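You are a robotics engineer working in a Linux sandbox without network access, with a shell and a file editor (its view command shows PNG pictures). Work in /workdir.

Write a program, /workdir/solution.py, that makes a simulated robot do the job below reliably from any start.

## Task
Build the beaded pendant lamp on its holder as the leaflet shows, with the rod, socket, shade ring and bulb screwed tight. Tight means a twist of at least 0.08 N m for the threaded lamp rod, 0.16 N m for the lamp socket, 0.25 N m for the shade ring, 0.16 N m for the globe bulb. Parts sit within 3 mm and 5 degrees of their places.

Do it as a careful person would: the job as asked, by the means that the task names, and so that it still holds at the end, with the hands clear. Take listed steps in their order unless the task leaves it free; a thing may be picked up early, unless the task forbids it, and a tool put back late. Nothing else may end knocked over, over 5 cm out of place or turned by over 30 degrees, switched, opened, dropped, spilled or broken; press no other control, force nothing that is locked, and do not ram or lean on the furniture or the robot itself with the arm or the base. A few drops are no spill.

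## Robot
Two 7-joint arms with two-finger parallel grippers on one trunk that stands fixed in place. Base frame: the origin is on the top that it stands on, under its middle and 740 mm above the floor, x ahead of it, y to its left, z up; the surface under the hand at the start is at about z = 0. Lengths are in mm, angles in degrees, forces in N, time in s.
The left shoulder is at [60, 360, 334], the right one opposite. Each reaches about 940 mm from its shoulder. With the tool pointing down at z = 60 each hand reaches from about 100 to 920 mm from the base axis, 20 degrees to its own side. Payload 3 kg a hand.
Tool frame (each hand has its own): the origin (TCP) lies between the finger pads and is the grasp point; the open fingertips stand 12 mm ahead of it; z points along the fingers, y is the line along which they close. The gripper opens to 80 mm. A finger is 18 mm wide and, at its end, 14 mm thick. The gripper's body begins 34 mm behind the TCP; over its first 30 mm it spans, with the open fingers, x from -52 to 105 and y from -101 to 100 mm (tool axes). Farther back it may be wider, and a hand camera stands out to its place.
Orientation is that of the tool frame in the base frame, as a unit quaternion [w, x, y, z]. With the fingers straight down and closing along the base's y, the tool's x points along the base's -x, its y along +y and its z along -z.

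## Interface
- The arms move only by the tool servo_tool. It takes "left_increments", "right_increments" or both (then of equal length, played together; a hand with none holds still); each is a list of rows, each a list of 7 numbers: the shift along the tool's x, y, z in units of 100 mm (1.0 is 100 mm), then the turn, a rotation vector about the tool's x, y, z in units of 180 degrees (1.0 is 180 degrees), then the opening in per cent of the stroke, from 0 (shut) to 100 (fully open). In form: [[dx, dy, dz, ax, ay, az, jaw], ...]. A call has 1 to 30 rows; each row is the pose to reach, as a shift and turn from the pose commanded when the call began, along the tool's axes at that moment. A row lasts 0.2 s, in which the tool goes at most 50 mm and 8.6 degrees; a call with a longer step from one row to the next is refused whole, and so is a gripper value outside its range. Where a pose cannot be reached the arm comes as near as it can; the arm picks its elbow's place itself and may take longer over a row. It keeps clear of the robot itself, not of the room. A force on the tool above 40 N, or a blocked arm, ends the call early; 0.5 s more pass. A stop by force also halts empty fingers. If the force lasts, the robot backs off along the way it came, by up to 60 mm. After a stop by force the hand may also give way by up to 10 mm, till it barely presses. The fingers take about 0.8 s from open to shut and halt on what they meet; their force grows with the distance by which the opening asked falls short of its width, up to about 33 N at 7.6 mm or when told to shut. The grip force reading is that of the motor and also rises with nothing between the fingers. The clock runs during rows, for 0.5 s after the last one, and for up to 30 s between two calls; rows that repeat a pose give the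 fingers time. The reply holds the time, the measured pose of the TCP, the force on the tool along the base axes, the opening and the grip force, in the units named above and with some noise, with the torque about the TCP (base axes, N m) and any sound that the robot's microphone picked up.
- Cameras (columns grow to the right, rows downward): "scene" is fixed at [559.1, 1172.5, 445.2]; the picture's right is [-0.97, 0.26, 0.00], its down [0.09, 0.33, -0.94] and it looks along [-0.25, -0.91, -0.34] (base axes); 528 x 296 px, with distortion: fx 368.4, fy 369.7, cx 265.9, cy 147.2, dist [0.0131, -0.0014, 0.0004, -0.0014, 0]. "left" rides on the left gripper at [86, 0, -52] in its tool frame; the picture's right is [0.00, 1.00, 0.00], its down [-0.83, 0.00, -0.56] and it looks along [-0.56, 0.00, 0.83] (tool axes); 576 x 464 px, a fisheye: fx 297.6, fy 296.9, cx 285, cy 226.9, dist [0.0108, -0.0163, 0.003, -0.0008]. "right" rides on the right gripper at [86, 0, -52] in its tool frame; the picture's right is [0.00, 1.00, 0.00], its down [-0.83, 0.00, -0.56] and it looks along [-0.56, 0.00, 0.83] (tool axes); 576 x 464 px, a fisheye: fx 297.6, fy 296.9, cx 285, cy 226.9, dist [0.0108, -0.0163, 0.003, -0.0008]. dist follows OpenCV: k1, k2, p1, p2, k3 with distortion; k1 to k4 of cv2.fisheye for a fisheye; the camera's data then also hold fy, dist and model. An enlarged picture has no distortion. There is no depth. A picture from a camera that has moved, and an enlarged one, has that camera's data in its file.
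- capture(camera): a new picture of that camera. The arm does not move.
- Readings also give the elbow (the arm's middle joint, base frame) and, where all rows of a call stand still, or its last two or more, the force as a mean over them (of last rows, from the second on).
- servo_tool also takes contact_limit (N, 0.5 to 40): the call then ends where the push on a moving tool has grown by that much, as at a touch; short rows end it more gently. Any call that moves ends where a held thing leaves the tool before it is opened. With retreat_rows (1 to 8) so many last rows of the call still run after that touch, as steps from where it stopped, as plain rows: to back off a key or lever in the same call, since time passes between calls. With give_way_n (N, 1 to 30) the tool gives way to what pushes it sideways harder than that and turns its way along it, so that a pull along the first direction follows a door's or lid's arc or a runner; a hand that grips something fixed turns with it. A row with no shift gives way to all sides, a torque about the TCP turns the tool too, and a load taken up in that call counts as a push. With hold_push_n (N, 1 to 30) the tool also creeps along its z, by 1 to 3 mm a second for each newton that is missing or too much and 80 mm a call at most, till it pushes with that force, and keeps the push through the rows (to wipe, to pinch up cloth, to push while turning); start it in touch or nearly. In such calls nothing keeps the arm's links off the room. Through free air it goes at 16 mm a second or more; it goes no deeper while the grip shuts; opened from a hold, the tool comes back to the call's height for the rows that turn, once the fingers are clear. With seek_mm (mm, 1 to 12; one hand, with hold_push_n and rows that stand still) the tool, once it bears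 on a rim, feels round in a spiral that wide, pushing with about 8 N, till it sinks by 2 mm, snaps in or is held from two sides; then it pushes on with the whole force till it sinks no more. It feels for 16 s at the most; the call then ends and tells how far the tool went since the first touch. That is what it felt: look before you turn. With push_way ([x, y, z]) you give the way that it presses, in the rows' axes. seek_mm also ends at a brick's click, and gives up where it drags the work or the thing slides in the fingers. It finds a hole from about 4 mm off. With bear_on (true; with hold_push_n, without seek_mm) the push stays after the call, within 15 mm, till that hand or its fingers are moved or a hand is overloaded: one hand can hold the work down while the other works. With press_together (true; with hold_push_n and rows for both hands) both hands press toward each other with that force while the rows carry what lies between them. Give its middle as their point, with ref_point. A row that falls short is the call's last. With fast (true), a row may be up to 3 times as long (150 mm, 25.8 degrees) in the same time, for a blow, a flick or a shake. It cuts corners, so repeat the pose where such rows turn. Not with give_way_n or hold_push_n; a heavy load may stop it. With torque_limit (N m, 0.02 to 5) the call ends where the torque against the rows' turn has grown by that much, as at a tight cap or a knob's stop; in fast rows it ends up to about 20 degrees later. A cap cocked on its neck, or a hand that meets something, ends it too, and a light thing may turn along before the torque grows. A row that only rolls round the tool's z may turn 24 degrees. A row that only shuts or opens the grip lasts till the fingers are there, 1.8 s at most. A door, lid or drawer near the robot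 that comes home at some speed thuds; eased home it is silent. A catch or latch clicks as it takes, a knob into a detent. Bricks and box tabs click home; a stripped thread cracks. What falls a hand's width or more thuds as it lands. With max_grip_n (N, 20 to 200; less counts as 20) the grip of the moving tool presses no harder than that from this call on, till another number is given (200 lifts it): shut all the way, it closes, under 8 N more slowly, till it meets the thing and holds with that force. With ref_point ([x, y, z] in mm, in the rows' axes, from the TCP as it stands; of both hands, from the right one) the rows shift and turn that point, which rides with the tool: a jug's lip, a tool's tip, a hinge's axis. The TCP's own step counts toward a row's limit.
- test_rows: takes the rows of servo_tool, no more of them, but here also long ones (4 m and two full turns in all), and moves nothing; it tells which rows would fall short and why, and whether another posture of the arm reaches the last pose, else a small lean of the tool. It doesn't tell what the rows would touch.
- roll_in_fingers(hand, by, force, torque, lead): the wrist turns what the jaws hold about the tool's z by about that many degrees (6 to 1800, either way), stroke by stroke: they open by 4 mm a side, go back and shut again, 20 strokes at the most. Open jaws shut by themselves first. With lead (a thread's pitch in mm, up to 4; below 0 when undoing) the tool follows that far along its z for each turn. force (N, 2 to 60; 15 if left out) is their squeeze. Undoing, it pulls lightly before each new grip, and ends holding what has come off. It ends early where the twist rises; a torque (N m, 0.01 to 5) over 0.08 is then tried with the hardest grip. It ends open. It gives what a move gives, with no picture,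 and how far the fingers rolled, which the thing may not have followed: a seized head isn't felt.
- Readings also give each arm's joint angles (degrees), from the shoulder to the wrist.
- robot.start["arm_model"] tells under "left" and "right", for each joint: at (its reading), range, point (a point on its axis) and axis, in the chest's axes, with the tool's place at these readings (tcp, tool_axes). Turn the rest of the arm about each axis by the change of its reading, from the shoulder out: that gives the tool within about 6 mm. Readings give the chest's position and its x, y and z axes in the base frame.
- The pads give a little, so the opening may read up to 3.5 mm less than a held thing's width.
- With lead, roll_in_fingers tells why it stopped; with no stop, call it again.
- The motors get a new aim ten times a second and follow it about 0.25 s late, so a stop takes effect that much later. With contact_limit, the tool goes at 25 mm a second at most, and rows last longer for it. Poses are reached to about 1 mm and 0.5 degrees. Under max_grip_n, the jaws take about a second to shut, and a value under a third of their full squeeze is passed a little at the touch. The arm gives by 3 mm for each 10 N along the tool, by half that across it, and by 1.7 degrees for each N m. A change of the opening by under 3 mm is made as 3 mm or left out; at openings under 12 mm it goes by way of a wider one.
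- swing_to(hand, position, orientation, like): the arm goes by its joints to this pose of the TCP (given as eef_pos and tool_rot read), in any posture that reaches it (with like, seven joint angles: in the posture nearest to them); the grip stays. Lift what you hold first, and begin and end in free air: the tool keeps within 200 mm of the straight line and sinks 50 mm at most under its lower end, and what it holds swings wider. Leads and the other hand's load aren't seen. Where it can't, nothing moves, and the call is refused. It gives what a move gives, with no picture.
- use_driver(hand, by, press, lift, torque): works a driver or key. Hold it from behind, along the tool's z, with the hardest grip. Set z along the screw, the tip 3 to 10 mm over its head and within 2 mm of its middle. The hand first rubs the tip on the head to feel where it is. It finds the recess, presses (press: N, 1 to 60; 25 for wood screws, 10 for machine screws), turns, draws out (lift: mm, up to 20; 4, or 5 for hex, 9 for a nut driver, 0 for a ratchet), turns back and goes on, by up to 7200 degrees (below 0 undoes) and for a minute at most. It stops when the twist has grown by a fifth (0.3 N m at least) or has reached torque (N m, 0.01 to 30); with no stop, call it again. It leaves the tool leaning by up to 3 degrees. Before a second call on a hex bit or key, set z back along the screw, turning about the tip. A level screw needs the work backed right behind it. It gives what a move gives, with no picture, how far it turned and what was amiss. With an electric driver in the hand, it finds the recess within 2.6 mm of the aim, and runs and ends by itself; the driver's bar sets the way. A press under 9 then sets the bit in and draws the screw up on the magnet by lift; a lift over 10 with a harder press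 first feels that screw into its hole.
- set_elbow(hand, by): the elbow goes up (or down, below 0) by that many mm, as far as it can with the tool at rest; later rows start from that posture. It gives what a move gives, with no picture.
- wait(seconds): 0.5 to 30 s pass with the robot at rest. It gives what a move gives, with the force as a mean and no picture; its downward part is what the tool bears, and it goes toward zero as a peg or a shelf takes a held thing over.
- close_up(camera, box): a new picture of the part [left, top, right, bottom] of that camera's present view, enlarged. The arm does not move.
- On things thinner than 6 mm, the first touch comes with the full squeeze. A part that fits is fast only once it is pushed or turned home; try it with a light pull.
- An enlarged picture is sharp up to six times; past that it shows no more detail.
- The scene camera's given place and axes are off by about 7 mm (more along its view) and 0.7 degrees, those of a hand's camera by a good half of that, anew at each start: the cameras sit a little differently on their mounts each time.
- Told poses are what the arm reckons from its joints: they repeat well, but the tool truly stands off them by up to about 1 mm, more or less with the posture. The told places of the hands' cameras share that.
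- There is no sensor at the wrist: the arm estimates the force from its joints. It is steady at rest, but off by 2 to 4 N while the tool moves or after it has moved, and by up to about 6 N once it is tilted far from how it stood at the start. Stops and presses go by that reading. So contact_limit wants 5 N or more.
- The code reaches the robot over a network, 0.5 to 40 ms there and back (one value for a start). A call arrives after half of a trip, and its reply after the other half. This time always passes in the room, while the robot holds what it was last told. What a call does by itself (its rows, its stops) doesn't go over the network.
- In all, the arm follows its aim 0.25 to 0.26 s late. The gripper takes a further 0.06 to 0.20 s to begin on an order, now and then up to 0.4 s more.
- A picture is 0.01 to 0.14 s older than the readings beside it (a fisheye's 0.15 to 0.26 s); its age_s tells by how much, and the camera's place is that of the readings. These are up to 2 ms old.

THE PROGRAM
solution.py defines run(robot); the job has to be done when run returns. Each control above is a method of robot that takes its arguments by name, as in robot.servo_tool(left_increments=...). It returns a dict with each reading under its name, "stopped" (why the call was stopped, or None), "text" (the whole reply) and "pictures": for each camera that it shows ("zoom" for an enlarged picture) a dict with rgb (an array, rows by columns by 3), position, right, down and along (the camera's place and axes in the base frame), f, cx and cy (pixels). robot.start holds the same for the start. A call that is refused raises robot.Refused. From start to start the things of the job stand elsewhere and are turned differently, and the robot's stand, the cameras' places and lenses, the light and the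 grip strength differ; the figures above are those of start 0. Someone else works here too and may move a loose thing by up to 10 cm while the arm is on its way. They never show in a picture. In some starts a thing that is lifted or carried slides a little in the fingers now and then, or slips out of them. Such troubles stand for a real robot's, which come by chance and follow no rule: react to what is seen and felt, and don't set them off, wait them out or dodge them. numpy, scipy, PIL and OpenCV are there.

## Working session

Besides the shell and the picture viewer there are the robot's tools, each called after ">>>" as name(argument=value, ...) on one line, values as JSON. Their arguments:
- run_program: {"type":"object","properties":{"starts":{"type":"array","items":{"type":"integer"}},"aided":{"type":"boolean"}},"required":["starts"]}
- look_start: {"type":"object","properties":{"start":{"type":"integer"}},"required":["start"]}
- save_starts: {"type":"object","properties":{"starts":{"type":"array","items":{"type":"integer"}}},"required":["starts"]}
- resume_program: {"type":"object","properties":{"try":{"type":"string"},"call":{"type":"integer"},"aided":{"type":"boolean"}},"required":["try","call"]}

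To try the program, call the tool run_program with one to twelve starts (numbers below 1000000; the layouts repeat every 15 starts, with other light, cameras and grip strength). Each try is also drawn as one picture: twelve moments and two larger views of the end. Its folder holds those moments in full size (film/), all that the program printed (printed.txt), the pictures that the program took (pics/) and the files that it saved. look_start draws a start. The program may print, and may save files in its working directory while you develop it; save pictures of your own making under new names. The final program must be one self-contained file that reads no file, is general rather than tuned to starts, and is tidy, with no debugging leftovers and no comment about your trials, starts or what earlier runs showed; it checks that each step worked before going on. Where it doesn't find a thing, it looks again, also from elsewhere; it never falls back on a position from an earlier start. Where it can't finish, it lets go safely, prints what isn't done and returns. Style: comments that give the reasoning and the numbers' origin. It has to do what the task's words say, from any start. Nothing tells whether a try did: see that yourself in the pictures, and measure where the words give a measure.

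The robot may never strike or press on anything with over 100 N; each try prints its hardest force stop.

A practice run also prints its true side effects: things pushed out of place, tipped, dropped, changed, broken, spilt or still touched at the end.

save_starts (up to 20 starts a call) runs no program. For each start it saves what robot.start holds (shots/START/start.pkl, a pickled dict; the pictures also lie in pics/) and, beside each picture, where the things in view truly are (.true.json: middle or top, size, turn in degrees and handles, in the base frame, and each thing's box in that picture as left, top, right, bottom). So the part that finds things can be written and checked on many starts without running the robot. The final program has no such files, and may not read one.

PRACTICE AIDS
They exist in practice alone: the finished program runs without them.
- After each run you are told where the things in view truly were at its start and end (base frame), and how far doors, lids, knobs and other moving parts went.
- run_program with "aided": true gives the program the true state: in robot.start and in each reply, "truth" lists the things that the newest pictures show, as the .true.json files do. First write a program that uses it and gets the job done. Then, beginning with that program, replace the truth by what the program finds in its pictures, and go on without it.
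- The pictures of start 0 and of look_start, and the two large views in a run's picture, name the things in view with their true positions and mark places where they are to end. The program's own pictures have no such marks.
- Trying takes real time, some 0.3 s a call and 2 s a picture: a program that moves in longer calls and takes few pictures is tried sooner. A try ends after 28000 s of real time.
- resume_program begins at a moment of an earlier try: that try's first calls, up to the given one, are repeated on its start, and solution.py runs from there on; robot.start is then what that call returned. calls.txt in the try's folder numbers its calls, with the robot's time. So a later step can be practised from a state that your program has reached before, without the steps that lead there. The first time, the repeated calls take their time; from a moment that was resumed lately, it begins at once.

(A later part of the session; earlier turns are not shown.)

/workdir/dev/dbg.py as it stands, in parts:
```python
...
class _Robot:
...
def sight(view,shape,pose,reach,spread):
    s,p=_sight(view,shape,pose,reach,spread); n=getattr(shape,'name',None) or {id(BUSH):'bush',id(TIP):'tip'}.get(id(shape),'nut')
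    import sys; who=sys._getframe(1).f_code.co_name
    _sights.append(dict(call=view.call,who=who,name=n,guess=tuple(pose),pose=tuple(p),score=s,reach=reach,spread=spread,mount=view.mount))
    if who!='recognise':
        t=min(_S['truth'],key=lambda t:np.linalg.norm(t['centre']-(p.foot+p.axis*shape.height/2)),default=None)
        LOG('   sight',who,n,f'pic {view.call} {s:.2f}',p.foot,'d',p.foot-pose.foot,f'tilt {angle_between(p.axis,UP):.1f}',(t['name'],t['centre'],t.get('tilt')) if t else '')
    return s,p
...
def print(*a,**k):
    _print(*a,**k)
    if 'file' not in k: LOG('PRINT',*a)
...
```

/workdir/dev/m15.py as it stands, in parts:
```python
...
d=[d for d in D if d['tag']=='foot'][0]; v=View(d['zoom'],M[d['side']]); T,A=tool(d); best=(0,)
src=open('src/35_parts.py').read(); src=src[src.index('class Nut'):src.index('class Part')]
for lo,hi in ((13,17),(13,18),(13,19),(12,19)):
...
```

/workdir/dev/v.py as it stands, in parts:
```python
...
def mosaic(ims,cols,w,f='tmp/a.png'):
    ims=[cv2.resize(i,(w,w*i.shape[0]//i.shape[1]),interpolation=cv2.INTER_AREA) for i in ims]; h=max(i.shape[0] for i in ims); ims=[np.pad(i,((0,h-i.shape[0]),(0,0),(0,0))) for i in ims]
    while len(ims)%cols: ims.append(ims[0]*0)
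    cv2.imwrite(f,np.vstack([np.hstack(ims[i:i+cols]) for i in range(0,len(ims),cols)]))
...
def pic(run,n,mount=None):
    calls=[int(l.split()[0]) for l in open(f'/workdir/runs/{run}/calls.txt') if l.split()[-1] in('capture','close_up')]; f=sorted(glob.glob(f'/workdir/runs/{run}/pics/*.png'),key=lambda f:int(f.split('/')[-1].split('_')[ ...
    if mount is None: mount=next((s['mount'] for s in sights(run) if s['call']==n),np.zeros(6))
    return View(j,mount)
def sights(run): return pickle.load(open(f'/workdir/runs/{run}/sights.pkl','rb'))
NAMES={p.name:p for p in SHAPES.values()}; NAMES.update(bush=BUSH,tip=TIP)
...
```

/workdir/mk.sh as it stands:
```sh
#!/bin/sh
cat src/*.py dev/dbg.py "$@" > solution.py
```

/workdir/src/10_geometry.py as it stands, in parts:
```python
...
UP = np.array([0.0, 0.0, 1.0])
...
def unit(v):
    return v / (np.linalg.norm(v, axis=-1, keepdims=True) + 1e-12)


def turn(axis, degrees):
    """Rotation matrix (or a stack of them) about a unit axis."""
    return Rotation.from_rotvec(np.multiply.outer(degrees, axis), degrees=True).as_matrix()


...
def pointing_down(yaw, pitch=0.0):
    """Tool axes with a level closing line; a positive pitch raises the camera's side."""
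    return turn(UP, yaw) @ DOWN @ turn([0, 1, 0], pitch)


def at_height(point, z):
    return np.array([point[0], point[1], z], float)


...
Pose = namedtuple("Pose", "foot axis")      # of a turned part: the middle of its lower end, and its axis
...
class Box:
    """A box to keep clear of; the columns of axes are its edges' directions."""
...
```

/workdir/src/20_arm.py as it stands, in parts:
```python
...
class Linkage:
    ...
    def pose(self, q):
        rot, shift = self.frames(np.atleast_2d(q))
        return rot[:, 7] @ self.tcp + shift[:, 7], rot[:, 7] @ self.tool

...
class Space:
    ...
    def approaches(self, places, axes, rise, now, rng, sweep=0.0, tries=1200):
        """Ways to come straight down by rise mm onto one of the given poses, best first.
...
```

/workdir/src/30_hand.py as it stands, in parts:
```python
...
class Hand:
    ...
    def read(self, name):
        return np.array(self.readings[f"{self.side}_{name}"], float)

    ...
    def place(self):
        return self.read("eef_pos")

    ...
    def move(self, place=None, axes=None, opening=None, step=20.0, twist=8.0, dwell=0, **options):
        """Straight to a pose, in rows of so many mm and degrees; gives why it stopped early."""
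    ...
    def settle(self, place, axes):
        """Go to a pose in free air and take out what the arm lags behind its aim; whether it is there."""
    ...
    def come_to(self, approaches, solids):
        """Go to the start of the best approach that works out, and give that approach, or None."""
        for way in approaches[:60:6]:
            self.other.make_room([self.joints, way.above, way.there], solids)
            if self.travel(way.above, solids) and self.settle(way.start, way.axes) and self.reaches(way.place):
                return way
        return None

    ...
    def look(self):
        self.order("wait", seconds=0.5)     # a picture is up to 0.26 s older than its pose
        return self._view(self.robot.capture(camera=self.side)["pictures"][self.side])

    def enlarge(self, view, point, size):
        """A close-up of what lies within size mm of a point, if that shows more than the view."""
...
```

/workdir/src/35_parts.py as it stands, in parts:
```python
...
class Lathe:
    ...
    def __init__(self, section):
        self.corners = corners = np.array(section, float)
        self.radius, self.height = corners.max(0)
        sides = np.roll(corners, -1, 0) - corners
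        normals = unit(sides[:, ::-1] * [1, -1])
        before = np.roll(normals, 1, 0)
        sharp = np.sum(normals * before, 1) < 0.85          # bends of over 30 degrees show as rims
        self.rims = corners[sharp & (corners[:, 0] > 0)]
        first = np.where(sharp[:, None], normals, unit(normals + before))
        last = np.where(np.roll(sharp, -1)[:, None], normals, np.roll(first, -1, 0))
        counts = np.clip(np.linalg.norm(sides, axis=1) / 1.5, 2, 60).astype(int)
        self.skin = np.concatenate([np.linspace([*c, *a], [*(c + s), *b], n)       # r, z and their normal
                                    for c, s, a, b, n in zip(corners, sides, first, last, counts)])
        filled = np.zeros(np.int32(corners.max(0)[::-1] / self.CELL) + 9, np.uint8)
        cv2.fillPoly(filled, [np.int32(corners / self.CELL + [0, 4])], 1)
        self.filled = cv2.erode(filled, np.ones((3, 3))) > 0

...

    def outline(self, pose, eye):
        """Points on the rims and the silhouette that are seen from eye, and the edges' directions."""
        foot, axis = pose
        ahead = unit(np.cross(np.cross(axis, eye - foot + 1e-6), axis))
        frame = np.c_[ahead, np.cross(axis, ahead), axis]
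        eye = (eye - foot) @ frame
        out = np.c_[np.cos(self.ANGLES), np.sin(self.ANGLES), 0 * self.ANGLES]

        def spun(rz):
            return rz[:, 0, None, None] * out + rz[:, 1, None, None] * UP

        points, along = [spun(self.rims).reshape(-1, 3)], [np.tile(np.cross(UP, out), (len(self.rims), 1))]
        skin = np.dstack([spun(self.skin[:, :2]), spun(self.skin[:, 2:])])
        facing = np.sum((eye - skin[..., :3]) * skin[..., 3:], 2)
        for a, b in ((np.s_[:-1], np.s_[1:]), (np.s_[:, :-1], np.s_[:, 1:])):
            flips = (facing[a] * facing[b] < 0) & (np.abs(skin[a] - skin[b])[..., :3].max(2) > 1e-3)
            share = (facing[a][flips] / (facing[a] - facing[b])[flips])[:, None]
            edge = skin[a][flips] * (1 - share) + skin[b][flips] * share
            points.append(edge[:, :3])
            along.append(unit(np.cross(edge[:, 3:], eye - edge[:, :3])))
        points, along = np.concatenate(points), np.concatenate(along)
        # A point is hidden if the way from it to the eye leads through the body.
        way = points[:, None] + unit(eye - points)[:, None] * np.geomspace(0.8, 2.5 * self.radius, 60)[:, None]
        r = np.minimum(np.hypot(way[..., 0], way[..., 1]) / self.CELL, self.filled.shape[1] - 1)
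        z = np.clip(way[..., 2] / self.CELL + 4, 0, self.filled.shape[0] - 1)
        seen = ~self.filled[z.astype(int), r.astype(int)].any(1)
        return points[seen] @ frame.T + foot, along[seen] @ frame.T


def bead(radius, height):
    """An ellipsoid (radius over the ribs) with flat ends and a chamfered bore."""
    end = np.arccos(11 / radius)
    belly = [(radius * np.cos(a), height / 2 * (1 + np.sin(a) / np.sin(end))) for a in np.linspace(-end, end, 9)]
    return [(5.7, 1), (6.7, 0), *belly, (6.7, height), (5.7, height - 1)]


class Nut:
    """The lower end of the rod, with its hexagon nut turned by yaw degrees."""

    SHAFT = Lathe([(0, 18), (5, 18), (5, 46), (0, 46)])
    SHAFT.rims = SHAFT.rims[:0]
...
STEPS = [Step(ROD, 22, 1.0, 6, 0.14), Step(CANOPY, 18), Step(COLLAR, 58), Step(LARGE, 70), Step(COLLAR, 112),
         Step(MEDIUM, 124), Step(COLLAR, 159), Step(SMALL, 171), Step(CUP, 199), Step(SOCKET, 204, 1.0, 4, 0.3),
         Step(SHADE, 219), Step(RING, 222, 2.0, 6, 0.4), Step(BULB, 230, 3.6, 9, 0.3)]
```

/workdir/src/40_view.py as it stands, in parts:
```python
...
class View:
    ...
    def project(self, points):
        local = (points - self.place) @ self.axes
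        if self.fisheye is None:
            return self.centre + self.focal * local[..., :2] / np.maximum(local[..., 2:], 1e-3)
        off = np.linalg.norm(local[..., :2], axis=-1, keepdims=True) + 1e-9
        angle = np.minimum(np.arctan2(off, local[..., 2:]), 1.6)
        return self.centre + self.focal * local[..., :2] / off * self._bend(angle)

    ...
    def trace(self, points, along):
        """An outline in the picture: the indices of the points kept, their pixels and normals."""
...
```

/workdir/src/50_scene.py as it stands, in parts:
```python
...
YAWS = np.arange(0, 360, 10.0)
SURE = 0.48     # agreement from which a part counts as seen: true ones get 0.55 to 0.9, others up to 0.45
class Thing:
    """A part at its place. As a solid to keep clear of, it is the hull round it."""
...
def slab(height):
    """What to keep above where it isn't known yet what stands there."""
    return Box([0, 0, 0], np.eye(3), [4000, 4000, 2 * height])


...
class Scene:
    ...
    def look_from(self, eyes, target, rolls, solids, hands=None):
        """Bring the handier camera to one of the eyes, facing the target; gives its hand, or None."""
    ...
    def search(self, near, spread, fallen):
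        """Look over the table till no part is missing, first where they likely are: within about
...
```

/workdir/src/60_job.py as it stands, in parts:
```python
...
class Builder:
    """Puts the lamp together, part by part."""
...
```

View /workdir/tmp/a.png

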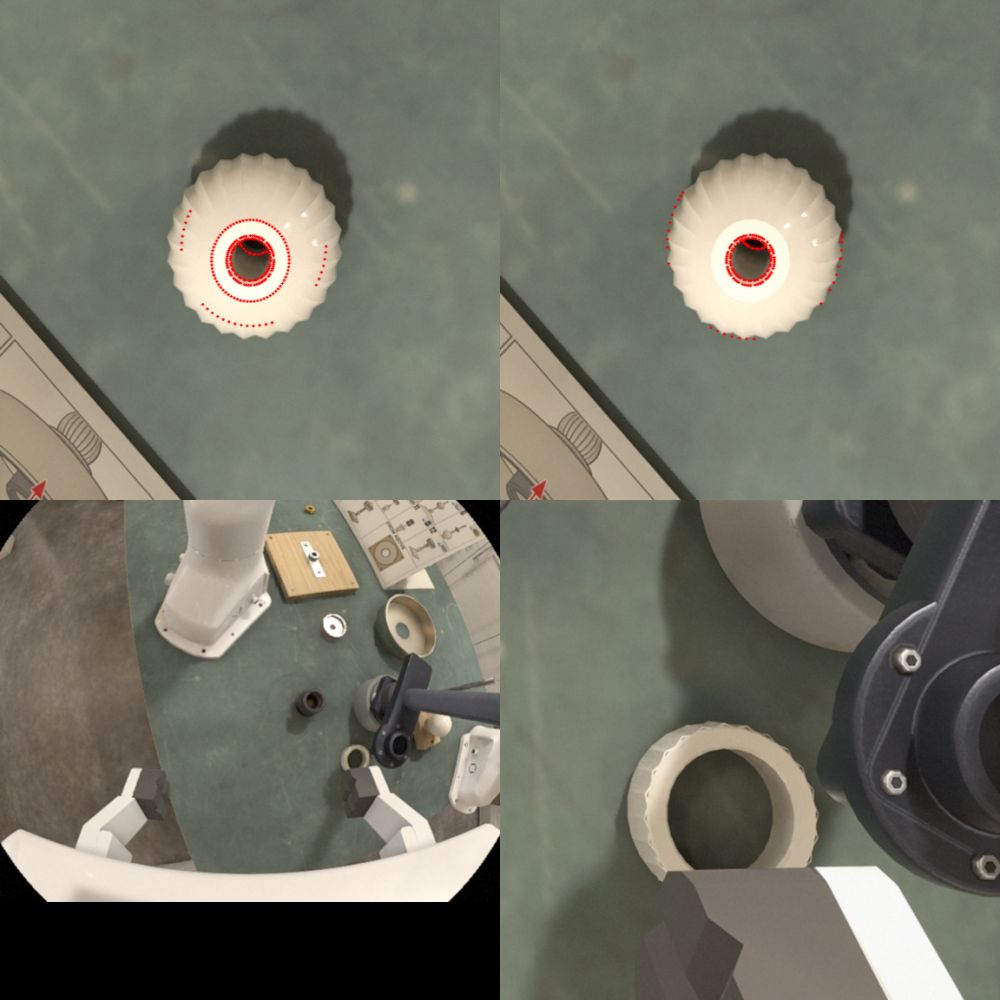

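```bash
cd /workdir; cat > dev/e32.py <<'E'

def run(robot):
    robot=_Robot(robot); b=Builder(robot); L,R=b.hands; data=[]; sc=b.scene
    solids=[slab(60),Box([520,130,130],turn(UP,-46),[200,420,265]),Box([40,-100,100],np.eye(3),[120,120,220])]
    for h in b.hands: h.move(at_height(h.place,max(390,h.place[2])))
    def probe(h,vec):
        rows=[[*(np.array(vec[:3])*k/100).tolist(),*(np.array(vec[3:])*k/180).tolist(),h.opening/.8] for k in range(1,31)]
        t=robot._r.test_rows(**{h.side+'_increments':rows})['text']
        data.append(dict(side=h.side,q=h.joints,place=h.aim,axes=h.aim_axes,vec=vec,text=t,opening=h.opening))
    for eye,hand in (([-90,200,170],L),([-270,20,170],L),([-200,-130,170],R),([-130,60,330],L)):
        h=sc.look_from(np.array([eye],float),np.array([-80,0,90.]),YAWS[::2],solids,[hand])
        if h: v=h.look(); h.enlarge(v,np.array([-70,0,80.]),95)
    solids=[Box([520,130,130],turn(UP,-46),[200,420,265]),Box([40,-100,100],np.eye(3),[120,120,220]),Box([-69,126,24],np.eye(3),[50,50,50]),Box([-110,-3,6],np.eye(3),[52,52,14])]
    for h in (R,L):
        for lean in (0,-12,-22):
            for yaw in (0,-30,30):
                ax=pointing_down(np.array([yaw+0.]),lean); back=turn(UP,yaw)[:,0]
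                p=np.array([-110,-3,16.])-110*back
                way=h.come_to(h.approaches(p[None],ax,50,solids),solids)
                if not way: continue
                h.settle(p,ax[0])
                for side in (0,47,-47):
                    probe(h,[*(h.aim_axes.T@(110*back+side*turn(UP,yaw)[:,1])/25),0,0,0]); data[-1].update(lean=lean,yaw=yaw,off=side)
                h.move(way.start)
        pickle.dump(data,open('probe.pkl','wb'))
E
./mk.sh dev/e32.py
```

```text
(no output)
```

>>> run_program(starts=[15], aided=true)

```text
start 15: the program ran to its end; ended at 211 s after 233 calls; force stops 0; side effects: none; picture: runs/033_start15/film.png
truly, at the start (base frame, mm): pendant canopy middle [624.0, 490.0, 20.0], turned -132.0 degrees; brass collar middle [211.0, 384.0, 6.0], turned -171.0 degrees; large ribbed bead middle [474.0, 384.0, 21.0], turned -141.0 degrees; brass collar middle [374.0, 446.0, 6.0], turned -138.0 degrees; medium ribbed bead middle [546.0, 576.0, 18.0], turned -115.0 degrees; brass collar middle [368.0, 314.0, 6.0], turned -148.0 degrees; small ribbed bead middle [346.0, 549.0, 14.0], turned -106.0 degrees; socket cup middle [89.0, 144.0, 7.0], turned -164.0 degrees; drum shade middle [185.0, 1.0, 20.0], turned -142.0 degrees; threaded lamp rod middle [61.0, -81.0, 111.0], turned -135.0 degrees; globe bulb middle [20.0, -122.0, 44.0], turned -135.0 degrees; leaflet middle [471.0, 152.0, 133.0], turned -136.0 degrees
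truly, at the end (base frame, mm): pendant canopy middle [624.0, 490.0, 20.0], turned -132.0 degrees; brass collar middle [211.0, 384.0, 6.0], turned -171.0 degrees; large ribbed bead middle [474.0, 384.0, 21.0], turned -141.0 degrees; brass collar middle [374.0, 446.0, 6.0], turned -138.0 degrees; medium ribbed bead middle [546.0, 576.0, 18.0], turned -115.0 degrees; brass collar middle [368.0, 314.0, 6.0], turned -148.0 degrees; small ribbed bead middle [346.0, 549.0, 14.0], turned -106.0 degrees; socket cup middle [89.0, 144.0, 7.0], turned -164.0 degrees; drum shade middle [185.0, 1.0, 20.0], turned -142.0 degrees; threaded lamp rod middle [61.0, -81.0, 111.0], turned -135.0 degrees; lamp socket middle [-69.0, 126.0, 24.0], turned -167.0 degrees; shade ring middle [-110.0, -3.0, 7.0], turned -135.0 degrees; globe bulb middle [20.0, -122.0, 44.0], turned -135.0 degrees; leaflet middle [471.0, 152.0, 133.0], turned -136.0 degrees
```

```bash
cd /workdir; python - <<'E'
exec(open('dev/v.py').read())
import re
run='033_start15'
for d in pickle.load(open(f'runs/{run}/probe.pkl','rb')):
    m=re.search(r'fall short: row (\d+)',d['text']); why=re.search(r'\(row \d+: ([^;]*); short by ([\d.]+) mm and ([\d.]+)',d['text'])
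    print(d['side'],d['lean'],d['yaw'],d['off'],m and (int(m.group(1))-25)*4.4,why and why.groups())
calls=[int(l.split()[0]) for l in open(f'runs/{run}/calls.txt') if l.split()[-1]=='close_up']
ims=[]
for n in calls:
    v=pic(run,n); im=(255*(v.rgb[...,::-1]/255.)**0.6).astype(np.uint8).copy(); print(v.place)
    for z in (80,100,120):
        for p in v.project(np.array([-80,0,z])+32*turn(UP,np.arange(0,360,10.))[...,0]): cv2.circle(im,tuple(p.astype(int).tolist()),1,{80:(0,0,255),100:(0,255,0),120:(255,128,0)}[z],-1)
    ims.append(im)
mosaic(ims,2,560)
E
```

```text
right 0 0 0 17.6 ("the arm would meet the robot's body", '7.0', '0.0')
right 0 0 47 None None
right 0 0 -47 None None
right 0 -30 0 17.6 ("the arm would meet the robot's body", '5.0', '0.0')
right 0 -30 47 4.4 ("the arm would meet the robot's body", '7.0', '0.0')
right 0 -30 -47 None None
right 0 30 0 17.6 ("the arm would meet the robot's body", '6.0', '0.0')
right 0 30 47 None None
right 0 30 -47 8.8 ("the arm would meet the robot's body", '5.0', '0.0')
right -12 0 0 None None
right -12 0 47 None None
right -12 0 -47 None None
right -12 -30 0 None None
right -12 -30 47 22.0 ("the arm would meet the robot's body", '4.0', '0.0')
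right -12 -30 -47 None None
right -12 30 0 None None
right -12 30 47 None None
right -12 30 -47 None None
right -22 0 0 None None
right -22 0 47 None None
right -22 0 -47 None None
right -22 -30 0 None None
right -22 -30 47 None None
right -22 -30 -47 None None
right -22 30 0 None None
right -22 30 47 None None
right -22 30 -47 None None
left 0 0 0 17.6 ("the arm would meet the robot's body", '7.0', '0.0')
left 0 0 47 None None
left 0 0 -47 None None
left 0 -30 0 17.6 ("the arm would meet the robot's body", '4.0', '0.0')
left 0 -30 47 4.4 ("the arm would meet the robot's body", '4.0', '0.0')
left 0 -30 -47 None None
left 0 30 0 17.6 ("the arm would meet the robot's body", '6.0', '0.0')
left 0 30 47 None None
left 0 30 -47 8.8 ("the arm would meet the robot's body", '7.0', '0.0')
left -12 0 0 None None
left -12 0 47 None None
left -12 0 -47 None None
left -12 -30 0 None None
left -12 -30 47 22.0 ("the arm would meet the robot's body", '4.0', '0.0')
left -12 -30 -47 None None
left -12 30 0 None None
left -12 30 47 None None
left -12 30 -47 None None
left -22 0 0 None None
left -22 0 47 None None
left -22 0 -47 None None
left -22 -30 0 None None
left -22 -30 47 None None
left -22 -30 -47 None None
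left -22 30 0 None None
left -22 30 47 None None
left -22 30 -47 None NoneTraceback (most recent call last):
  File "<stdin>", line 10, in <module>
  File "<string>", line 26, in pic
  File "<string>", line 28, in sights
FileNotFoundError: [Errno 2] No such file or directory: '/workdir/runs/033_start15/sights.pkl'
```

View /workdir/tmp/a.png

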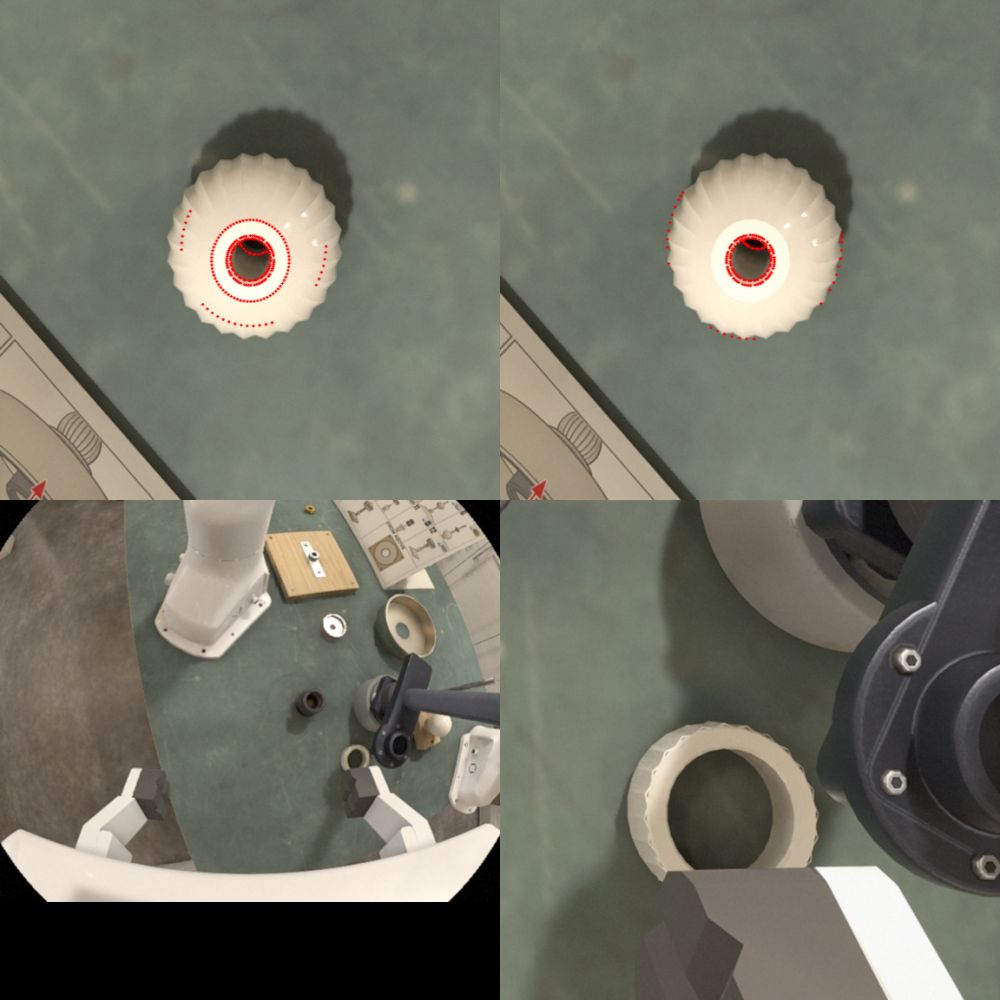

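```bash
cd /workdir; python - <<'E'
exec(open('dev/v.py').read())
run='033_start15'
calls=[int(l.split()[0]) for l in open(f'runs/{run}/calls.txt') if l.split()[-1]=='close_up']
ms={s['call']:s['mount'] for s in sights('031_start15')}
ims=[]
for n,m in zip(calls,(67,67,85,67)):
    v=pic(run,n,ms[m]); im=(255*(v.rgb[...,::-1]/255.)**0.6).astype(np.uint8).copy(); print(v.place)
    for z in (80,100,120):
        for p in v.project(np.array([-80,0,z])+32*turn(UP,np.arange(0,360,10.))[...,0]): cv2.circle(im,tuple(p.astype(int).tolist()),1,{80:(0,0,255),100:(0,255,0),120:(255,128,0)}[z],-1)
    ims.append(im)
mosaic(ims,2,560)
E
```

```text
[-90.88 208.3  168.62]
[-276.89   15.9   172.08]
[-194.11 -126.5   168.  ]
[-131.26   65.2   336.28]
```

View /workdir/tmp/a.png

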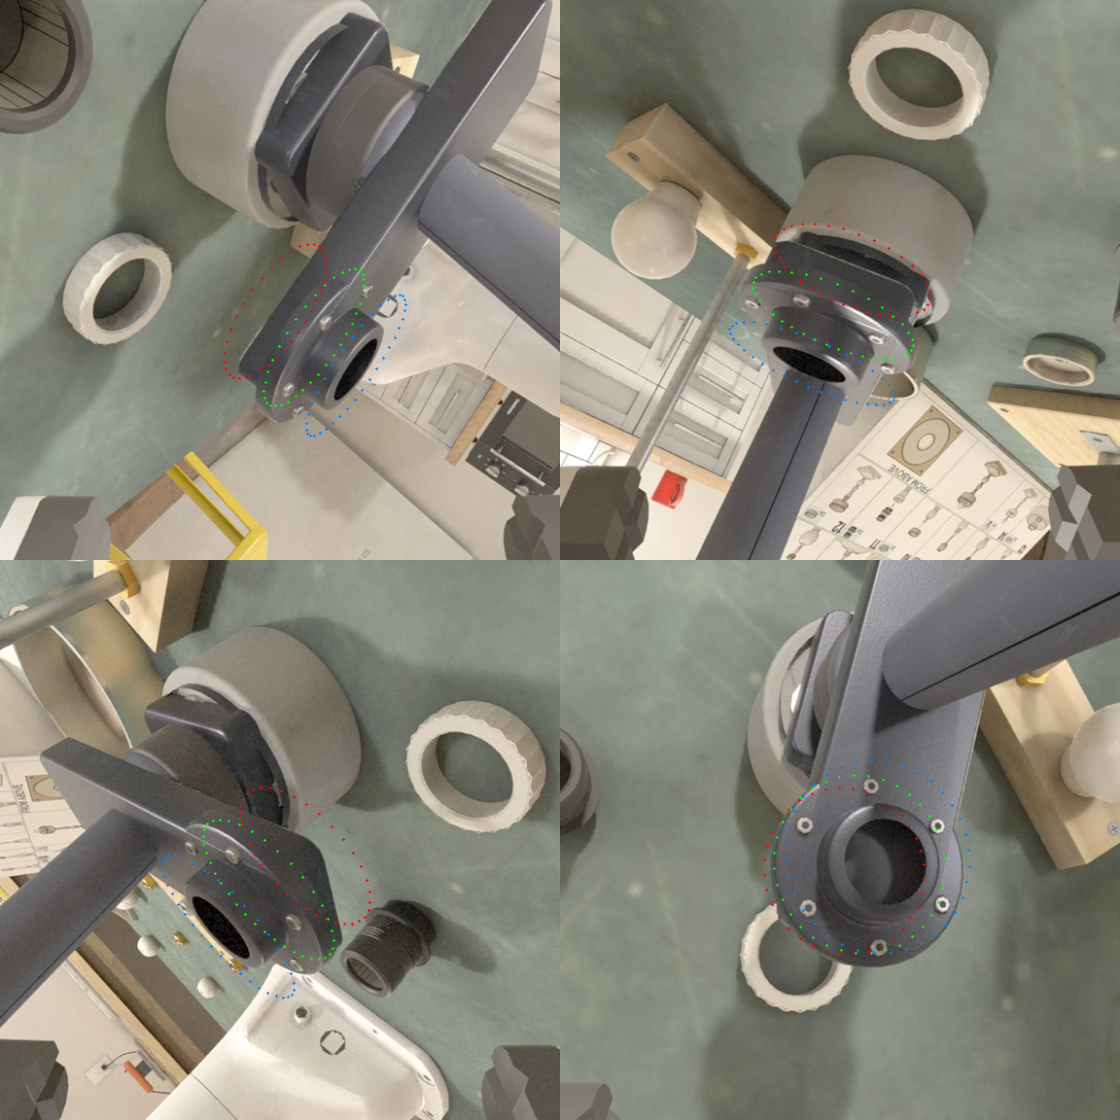

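```bash
cd /workdir
grep -ih "roll" runs/02[345]*/printed.txt runs/02[345]*/log.txt 2>/dev/null | cut -c1-260 | sed 's/  */ /g' | head -40
```

```text
roll 1800 87.8 [269.9 14. 213.9] F [-0.8 2.9 -0.5] Tz 0.15 w 0.0 24.6 q7 10.7 the jaws are shut, and hold nothing ['fingers rolled: 0.0', 'strokes: 0']
roll 1800 89.8 [269.9 14. 213.9] F [-0.7 2.9 -0.5] Tz 0.17 w 0.0 25.0 q7 10.7 the jaws are shut, and hold nothing ['fingers rolled: 0.0', 'strokes: 0']
roll 1800 91.9 [269.9 14. 213.9] F [-0.8 2.9 -0.4] Tz 0.15 w 0.0 24.3 q7 10.7 the jaws are shut, and hold nothing ['fingers rolled: 0.0', 'strokes: 0']
roll 1800 93.9 [269.9 14. 213.9] F [-0.7 2.9 -0.5] Tz 0.17 w 0.0 24.5 q7 10.7 the jaws are shut, and hold nothing ['fingers rolled: 0.0', 'strokes: 0']
roll 1800 85.9 [270.5 14.4 205.1] F [-1. 2. -3.6] Tz -0.03 w 17.6 0.0 q7 97.5 ['fingers rolled: 990.0', 'strokes: 7']
roll 1800 154.3 [269.8 14.8 201. ] F [-0.8 1.3 -2.2] Tz 0.15 w 17.6 0.2 q7 98.1 ['fingers rolled: 1080.0', 'strokes: 7']
roll 1800 176.1 [270.1 14.9 200.6] F [-0.9 1.9 -2. ] Tz 0.1 w 16.5 0.0 q7 10.5 the twist at the wrist rose to the torque asked for ['fingers rolled: 64.0', 'strokes: 3']
roll 1800 79.8 [269.8 14.8 204.6] F [-2.3 2.4 -0.7] Tz 0.09 w 17.6 0.1 q7 97.0 ['fingers rolled: 990.0', 'strokes: 7']
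roll 1800 148.5 [269.6 15.3 201.3] F [-0.9 2. -0.8] Tz 0.19 w 17.6 0.0 q7 96.9 ['fingers rolled: 1080.0', 'strokes: 7']
roll 1800 170.4 [270. 15. 200.8] F [ 0.1 1.3 -2.7] Tz 0.1 w 17.6 0.1 q7 8.1 the twist at the wrist rose to the torque asked for ['fingers rolled: 64.0', 'strokes: 3']
more 0.14 181.6 [270.1 15.1 200.6] F [-2.2 2.2 -1.9] Tz -0.03 w 16.5 0.1 q7 12.1 the twist at the wrist rose to the torque asked for ['fingers rolled: 2.0', 'strokes: 2']
more 0.2 190.3 [271.1 14.1 200.5] F [-1.5 2.3 -1.2] Tz 0.1 w 17.6 0.0 q7 99.5 ['fingers rolled: 90.0', 'strokes: 2']
more 0.3 211.2 [269.5 15. 199.9] F [-0.3 1.4 -1.9] Tz 0.08 w 17.6 0.0 q7 70.2 ['fingers rolled: 90.0', 'strokes: 2']
more 0.45 224.6 [269.4 15.5 199.4] F [-1.8 1.3 -2.3] Tz 0.23 w 17.6 0.1 q7 99.6 ['fingers rolled: 90.0', 'strokes: 2']
more 0.7 244.6 [269.7 14.8 199.1] F [-0.7 3.2 -1.2] Tz 0.04 w 17.6 0.0 q7 70.1 ['fingers rolled: 90.0', 'strokes: 2']
roll 326.6 [270.1 14.8 244.8] F [-2.1 2.9 -2.5] Tz 0.05 w 56.8 0.1 q7 118.9 ['fingers rolled: 1030.0', 'strokes: 7']
roll 374.9 [270.4 14.1 242.9] F [-2.4 1.6 -2.7] Tz 0.06 w 56.3 0.1 q7 -49.0 the twist at the wrist rose to the torque asked for ['fingers rolled: 389.0', 'strokes: 5']
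more 0.24 388.1 [270.1 14.4 243. ] F [-0.5 3.4 -2. ] Tz 0.08 w 56.1 0.1 q7 -41.6 the twist at the wrist rose to the torque asked for ['fingers rolled: 2.0', 'strokes: 2']
more 0.33599999999999997 402.1 [269.9 14.9 243.8] F [-1.5 1.7 -1. ] Tz 0.11 w 57.2 0.0 q7 -20.7 the twist at the wrist rose to the torque asked for ['fingers rolled: 8.0', 'strokes: 2']
more 0.48 416.9 [270.8 15.5 245.2] F [-1.4 2.8 -2. ] Tz -0.13 w 55.7 0.1 q7 10.4 the twist at the wrist rose to the torque asked for ['fingers rolled: 29.0', 'strokes: 2']
more 0.6719999999999999 426.1 [270.7 14.2 245.3] F [-1.4 3.2 -2.7] Tz -0.02 w 56.1 0.2 q7 96.7 ['fingers rolled: 90.0', 'strokes: 2']
more 0.96 442.9 [270.1 13.1 245.7] F [-0.7 1.1 -1.9] Tz -0.05 w 55.9 0.0 q7 118.4 ['fingers rolled: 90.0', 'strokes: 2']
more 1.44 465.3 [270. 14.5 245.4] F [ 0.6 1.1 -1.3] Tz -0.02 w 55.0 0.0 q7 92.4 ['fingers rolled: 90.0', 'strokes: 2']
roll 579.5 [269.8 14.9 235.6] F [-3. 2. -1.3] Tz -0.1 w 64.0 0.0 q7 118.9 ['fingers rolled: 1020.0', 'strokes: 7']
roll 606.1 [269.1 14.6 235.2] F [ 0. 2.5 -0.9] Tz 0.03 w 75.9 0.0 q7 44.7 the twist at the wrist rose to the torque asked for ['fingers rolled: 82.0', 'strokes: 3']
more 0.35 619.8 [269.2 14.7 235.2] F [-2.2 2.3 -1.6] Tz 0.02 w 75.0 0.0 q7 50.7 the twist at the wrist rose to the torque asked for ['fingers rolled: 1.0', 'strokes: 2']
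more 0.48999999999999994 633.5 [269.2 14.9 235.1] F [-1.1 2. -0.9] Tz 0.11 w 65.6 0.1 q7 74.4 the twist at the wrist rose to the torque asked for ['fingers rolled: 11.0', 'strokes: 2']
more 0.7 652.0 [269.7 15.3 235.1] F [-0.9 3.2 -1.2] Tz -0.2 w 65.1 0.0 q7 107.0 ['fingers rolled: 90.0', 'strokes: 3']
more 0.9799999999999999 676.0 [270.1 14.4 235.1] F [-1.9 0.8 -0.3] Tz -0.05 w 64.9 0.0 q7 78.3 ['fingers rolled: 90.0', 'strokes: 2']
more 1.4 691.4 [269.8 14.8 234.9] F [-2.2 1.7 -2.3] Tz -0.07 w 64.0 0.0 q7 102.5 ['fingers rolled: 90.0', 'strokes: 2']
more 2.0999999999999996 713.7 [270.4 14.5 235.2] F [-1. 0.6 -2.2] Tz 0.05 w 63.8 0.0 q7 75.1 ['fingers rolled: 90.0', 'strokes: 2']
roll 806.5 [270. 14.6 282.5] F [-1.5 0.7 -2.7] Tz -0.06 w 70.4 0.1 q7 -38.6 the twist at the wrist rose to the torque asked for ['fingers rolled: 881.0', 'strokes: 7']
more 0.24 819.9 [269.9 14.9 282.1] F [-0.3 1.7 -0.6] Tz -0.13 w 70.4 0.1 q7 -31.9 the twist at the wrist rose to the torque asked for ['fingers rolled: 2.0', 'strokes: 2']
more 0.33599999999999997 833.7 [270.1 15.3 281.7] F [-2.2 0.9 -1.1] Tz -0.11 w 68.9 0.0 q7 -25.3 the twist at the wrist rose to the torque asked for ['fingers rolled: 2.0', 'strokes: 2']
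more 0.48 847.3 [270.3 15.6 281.3] F [ 0.4 3.8 -0.4] Tz -0.1 w 69.5 0.0 q7 -15.4 the twist at the wrist rose to the torque asked for ['fingers rolled: 8.0', 'strokes: 2']
more 0.6719999999999999 863.4 [270.6 15.2 280.8] F [-2. 2.8 -2.4] Tz 0.17 w 70.4 0.1 q7 33.5 the twist at the wrist rose to the torque asked for ['fingers rolled: 38.0', 'strokes: 2']
more 0.96 874.0 [270.4 14.2 280.8] F [-2.3 3. -1.3] Tz -0.01 w 69.7 0.2 q7 117.0 ['fingers rolled: 90.0', 'strokes: 2']
more 1.44 898.0 [270.6 14.5 280.8] F [-2.3 2. -0.8] Tz 0.03 w 69.7 0.1 q7 87.9 ['fingers rolled: 90.0', 'strokes: 2']
```

```bash
cd /workdir; mkdir -p old && cp -r src old/src_030 && python - <<'E'
s=open('src/35_parts.py').read()
s=s.replace("sharp = np.sum(normals * before, 1) < 0.85          # bends of over 30 degrees show as rims","sharp = np.sum(normals * before, 1) < 0.94          # bends of over 20 degrees show as rims")
old=s[s.index("    def outline(self, pose, eye):\n        \"\"\"Points on the rims"):s.index("def bead(")]
new='''    def outline(self, pose, eye):
        """Points on the rims and the silhouette that are seen from eye, and the edges' directions."""
        foot, axis = pose
        ahead = unit(np.cross(np.cross(axis, eye - foot + 1e-6), axis))
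        frame = np.c_[ahead, np.cross(axis, ahead), axis]
        out = np.c_[np.cos(self.ANGLES), np.sin(self.ANGLES), 0 * self.ANGLES] @ frame.T

        def spun(rz):
            return rz[:, 0, None, None] * out + rz[:, 1, None, None] * axis

        points, along = [foot + spun(self.rims).reshape(-1, 3)], [np.tile(np.cross(axis, out), (len(self.rims), 1))]
        probes = points[:]
        skin = np.dstack([foot + spun(self.skin[:, :2]), spun(self.skin[:, 2:])])
        facing = np.sum((eye - skin[..., :3]) * skin[..., 3:], 2)
        for a, b in ((np.s_[:-1], np.s_[1:]), (np.s_[:, :-1], np.s_[:, 1:])):
            flips = (facing[a] * facing[b] < 0) & (np.abs(skin[a] - skin[b])[..., :3].max(2) > 1e-3)
            share = (facing[a][flips] / (facing[a] - facing[b])[flips])[:, None]
            edge, normal = np.hsplit(skin[a][flips] * (1 - share) + skin[b][flips] * share, 2)
            points.append(edge)
            along.append(unit(np.cross(normal, eye - edge)))
            probes.append(edge + 0.5 * normal)      # clear of the facets that the view grazes
        seen = ~self.hides(pose, np.concatenate(probes), eye, np.geomspace(0.8, 2.5 * self.radius, 60))
        return np.concatenate(points)[seen], np.concatenate(along)[seen]

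    def hides(self, pose, points, eye, steps):
        """For each point, whether the way from it to the eye is in the body at one of the steps (mm)."""
        way = (points - pose.foot)[:, None] + unit(eye - points)[:, None] * steps[:, None]
        z = way @ pose.axis
        r = np.sqrt(np.maximum((way ** 2).sum(2) - z ** 2, 0))
        r = np.minimum(r / self.CELL, self.filled.shape[1] - 1)
        z = np.clip(z / self.CELL + 4, 0, self.filled.shape[0] - 1)
        return self.filled[z.astype(int), r.astype(int)].any(1)


class Among:
    """A shape as it looks among other things, which hide some of its outline."""

    def __init__(self, shape, things):
        self.shape, self.things, self.height = shape, things, shape.height

    def outline(self, pose, eye):
        points, along = self.shape.outline(pose, eye)
        seen = np.ones(len(points), bool)
        for thing in self.things:
            seen &= ~thing.part.hides(thing.pose, points, eye, np.arange(2, 200, 1.5))
        return (points[seen], along[seen]) if seen.sum() > 20 else (points, along)


'''
s=s.replace(old,new).replace("np.linspace(-end, end, 9)","np.linspace(-end, end, 13)")
open('src/35_parts.py','w').write(s)
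E
cat > dev/t10.py <<'E'
# re-score saved sights with the present models
exec(open('/workdir/dev/v.py').read())
exec(open('/workdir/src/50_scene.py').read())
from collections import defaultdict
res=defaultdict(list)
for run in sys.argv[1:]:
    built=[]
    for s in sights(run):
        if s['who']=='recognise' or s['name']=='nut': continue
        v=pic(run,s['call']); part=NAMES[s['name']]; g=Pose(*s['guess']); shape=part
        on=s['who']=='see_seated' or s['who']=='close_in' and g.foot[2]>20
        if on:
            k=min([i for i,st in enumerate(STEPS) if st.part is part],key=lambda i:abs(STEPS[i].seat-g.foot[2]))
            shape=Among(part,[Thing(st.part,Pose(at_height(g.foot,st.seat),UP)) for st in STEPS[:k]])
        sc,p=sight(v,shape,g,s['reach'],s['spread'])
        res[s['name'],s['who']+('*' if on else '')].append(f"{s['score']:.2f}>{sc:.2f}"+(f"({(p.foot-g.foot)[2]:.1f})" if s['who']=='see_seated' else f"({np.linalg.norm(p.foot-s['pose'][0]):.1f})"))
for k in sorted(res): print(*k,' '.join(res[k][:6]))
E
python dev/t10.py 030_start13 030_start28
```

```text
bulb close_in 0.69>0.70(0.0) 0.67>0.67(0.0)
bulb close_in* 0.67>0.73(0.1) 0.65>0.72(0.0)
bulb see_hold 0.74>0.69(0.5) 0.78>0.70(0.1)
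bulb see_seated* 0.63>0.70(1.0) 0.76>0.94(0.6) 0.67>0.77(0.8) 0.79>0.94(0.7)
bush see_lamp 0.86>0.86(0.0) 0.85>0.85(0.0)
canopy close_in 0.76>0.76(0.0) 0.76>0.77(0.0)
canopy see_hold 0.68>0.68(0.0) 0.67>0.68(0.0)
canopy see_seated* 0.60>0.75(0.9) 0.58>0.74(0.8)
collar close_in 0.88>0.88(0.0) 0.94>0.94(0.0) 0.89>0.89(0.0) 0.89>0.89(0.0) 0.95>0.95(0.0) 0.90>0.89(0.0)
collar see_hold 0.82>0.82(0.0) 0.76>0.76(0.0) 0.79>0.79(0.0) 0.80>0.80(0.0) 0.75>0.75(0.0) 0.80>0.80(0.0)
collar see_seated* 0.55>0.85(0.5) 0.61>0.86(0.0) 0.57>0.84(0.1) 0.56>0.86(0.0) 0.63>0.87(0.5) 0.58>0.89(0.8)
large bead close_in 0.81>0.72(0.2) 0.94>0.93(1.1) 0.79>0.68(0.1)
large bead see_hold 0.65>0.58(0.3) 0.77>0.78(0.3)
large bead see_seated* 0.46>0.59(-0.8) 0.51>0.62(0.3)
medium bead close_in 0.74>0.75(0.0) 0.75>0.76(0.2)
medium bead see_hold 0.72>0.67(0.4) 0.80>0.82(0.2)
medium bead see_seated* 0.40>0.56(0.3) 0.40>0.56(0.3)
rod close_in 0.69>0.69(0.0) 0.64>0.64(0.0)
rod close_in* 0.61>0.61(0.0) 0.58>0.58(0.0)
rod find_rod 0.68>0.68(0.0) 0.70>0.70(0.0)
rod see_hold 0.68>0.68(0.0) 0.67>0.67(0.0)
rod see_seated* 0.60>0.60(-1.2) 0.61>0.60(0.7) 0.64>0.64(-1.6) 0.65>0.65(0.3)
shade close_in 0.80>0.80(0.1) 0.76>0.75(0.1)
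shade see_hold 0.62>0.61(0.4) 0.63>0.64(0.1)
shade see_seated* 0.61>0.76(0.8) 0.62>0.76(0.7)
shade ring close_in 0.86>0.86(0.0) 0.78>0.78(0.0)
shade ring close_in* 0.57>0.72(0.1) 0.52>0.79(0.5) 0.57>0.79(0.2)
shade ring see_hold 0.73>0.73(0.0) 0.71>0.72(0.1)
shade ring see_seated* 0.59>0.77(1.3) 0.34>0.75(1.4) 0.50>0.77(1.3) 0.58>0.78(1.4) 0.48>0.75(1.4)
small bead close_in 0.86>0.86(0.2) 0.91>0.91(0.1)
small bead see_hold 0.71>0.71(0.2) 0.75>0.76(0.0)
small bead see_seated* 0.56>0.79(-0.1) 0.50>0.73(0.6)
socket close_in 0.84>0.84(0.0) 0.84>0.83(0.0)
socket close_in* 0.84>0.84(0.0) 0.85>0.85(0.0)
socket see_hold 0.73>0.73(0.0) 0.76>0.75(0.0)
socket see_lamp 0.74>0.74(0.0) 0.71>0.71(0.0) 0.71>0.72(0.0) 0.80>0.80(0.0) 0.84>0.84(0.0) 0.78>0.78(0.0)
socket see_seated* 0.84>0.84(0.5) 0.77>0.76(0.8) 0.83>0.83(0.4) 0.78>0.77(1.0)
socket cup close_in 0.73>0.73(0.0) 0.73>0.73(0.0)
socket cup see_hold 0.69>0.70(0.0) 0.67>0.68(0.0)
socket cup see_seated* 0.68>0.75(0.1) 0.70>0.78(-0.0)
tip see_lamp 0.85>0.84(0.1) 0.89>0.90(0.1) 0.65>0.65(0.0) 0.83>0.83(0.0) 0.83>0.83(0.2) 0.18>0.15(0.7)
```

```bash
cd /workdir; cat > dev/t11.py <<'E'
exec(open('/workdir/dev/v.py').read())
exec(open('/workdir/src/50_scene.py').read())
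from collections import defaultdict
res=defaultdict(list)
for run in sys.argv[1:]:
    G=defaultdict(list)
    for s in sights(run):
        if s['who']=='recognise': G[s['call']].append(s)
    for c,ss in G.items():
        v=pic(run,c); out=[]
        for s in ss:
            part=NAMES[s['name']]; sc,p=sight(v,part,Pose(*s['guess']),8,s['spread']); n=len(v.trace(*part.outline(p,v.place))[0])
            out.append(((sc-.35)*n,sc,s['name']))
        out.sort(reverse=True); o=out[0]; q=next((x for x in out if x[2]!=o[2]),(0,0,''))
        res[o[2] if o[1]>SURE else 'none'].append(f"{o[1]:.2f}/{o[0]:.0f}"+(f"[{q[2][:5]} {q[1]:.2f}/{q[0]:.0f}]" if o[1]>SURE else ''))
for k in sorted(res): print(k,' '.join(res[k]))
E
python dev/t11.py 030_start13 030_start28 031_start15 031_start18
```

```text
bulb 0.58/41[socke 0.22/-63] 0.72/50[shade 0.25/-36] 0.58/42[large 0.15/-52] 0.94/48[large 0.17/-48] 0.68/49[large 0.19/-41] 0.63/45[shade 0.28/-25]
canopy 0.90/223[shade 0.23/-48] 0.87/209[shade 0.15/-75] 0.87/206[shade 0.21/-50] 0.84/185[shade 0.20/-60]
collar 0.76/129[small 0.48/34] 0.85/151[small 0.57/58] 0.83/132[small 0.55/49] 0.65/96[mediu 0.39/10] 0.85/156[small 0.55/51] 0.84/148[small 0.60/65] 0.82/145[small 0.50/39] 0.95/181[small 0.60/72] 0.90/171[mediu 0.51/43] 0.82/147[large 0.56/55] 0.90/174[mediu 0.52/48] 0.81/142[small 0.54/52]
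large bead 0.62/77[mediu 0.47/34] 0.77/100[bulb 0.57/17] 0.68/93[mediu 0.57/64] 0.78/118[mediu 0.66/87] 0.63/76[mediu 0.52/46] 0.68/86[mediu 0.52/45]
medium bead 0.75/105[small 0.57/58] 0.75/109[small 0.56/56] 0.70/92[small 0.58/61] 0.76/107[small 0.56/54]
none 0.23/-18 0.04/-43 0.05/-49 0.12/-35 0.09/-44 0.21/-13 0.21/-12 0.20/-40 0.14/-34 0.36/1 0.22/-20 0.11/-31 0.21/-11 0.10/-28 0.16/-18 0.07/-31 0.17/-16 0.12/-25 0.27/-11 0.31/-6 0.35/0 0.14/-42 0.04/-53 0.04/-59 0.28/-7 0.13/-43 0.11/-46 0.06/-52 0.23/-17 0.09/-45 0.23/-30 0.10/-47 0.38/14 0.38/14 0.37/10
shade 0.78/158[canop 0.30/-16] 0.77/158[canop 0.27/-30] 0.85/178[canop 0.31/-16] 0.85/158[canop 0.28/-24]
shade ring 0.83/172[socke 0.42/38] 0.83/175[socke 0.41/31] 0.56/75[bulb 0.31/-5] 0.84/175[bulb 0.54/25]
small bead 0.82/135[mediu 0.58/65] 0.84/142[mediu 0.69/100] 0.78/118[mediu 0.55/54] 0.75/111[large 0.53/50]
socket 0.81/239[socke 0.55/82] 0.86/262[socke 0.52/71] 0.75/213[bulb 0.33/-3] 0.77/209[small 0.36/2] 0.74/198[small 0.44/21]
socket cup 0.80/185[shade 0.54/70] 0.83/200[shade 0.54/66] 0.68/143[shade 0.40/17] 0.73/162[shade 0.43/28]
```

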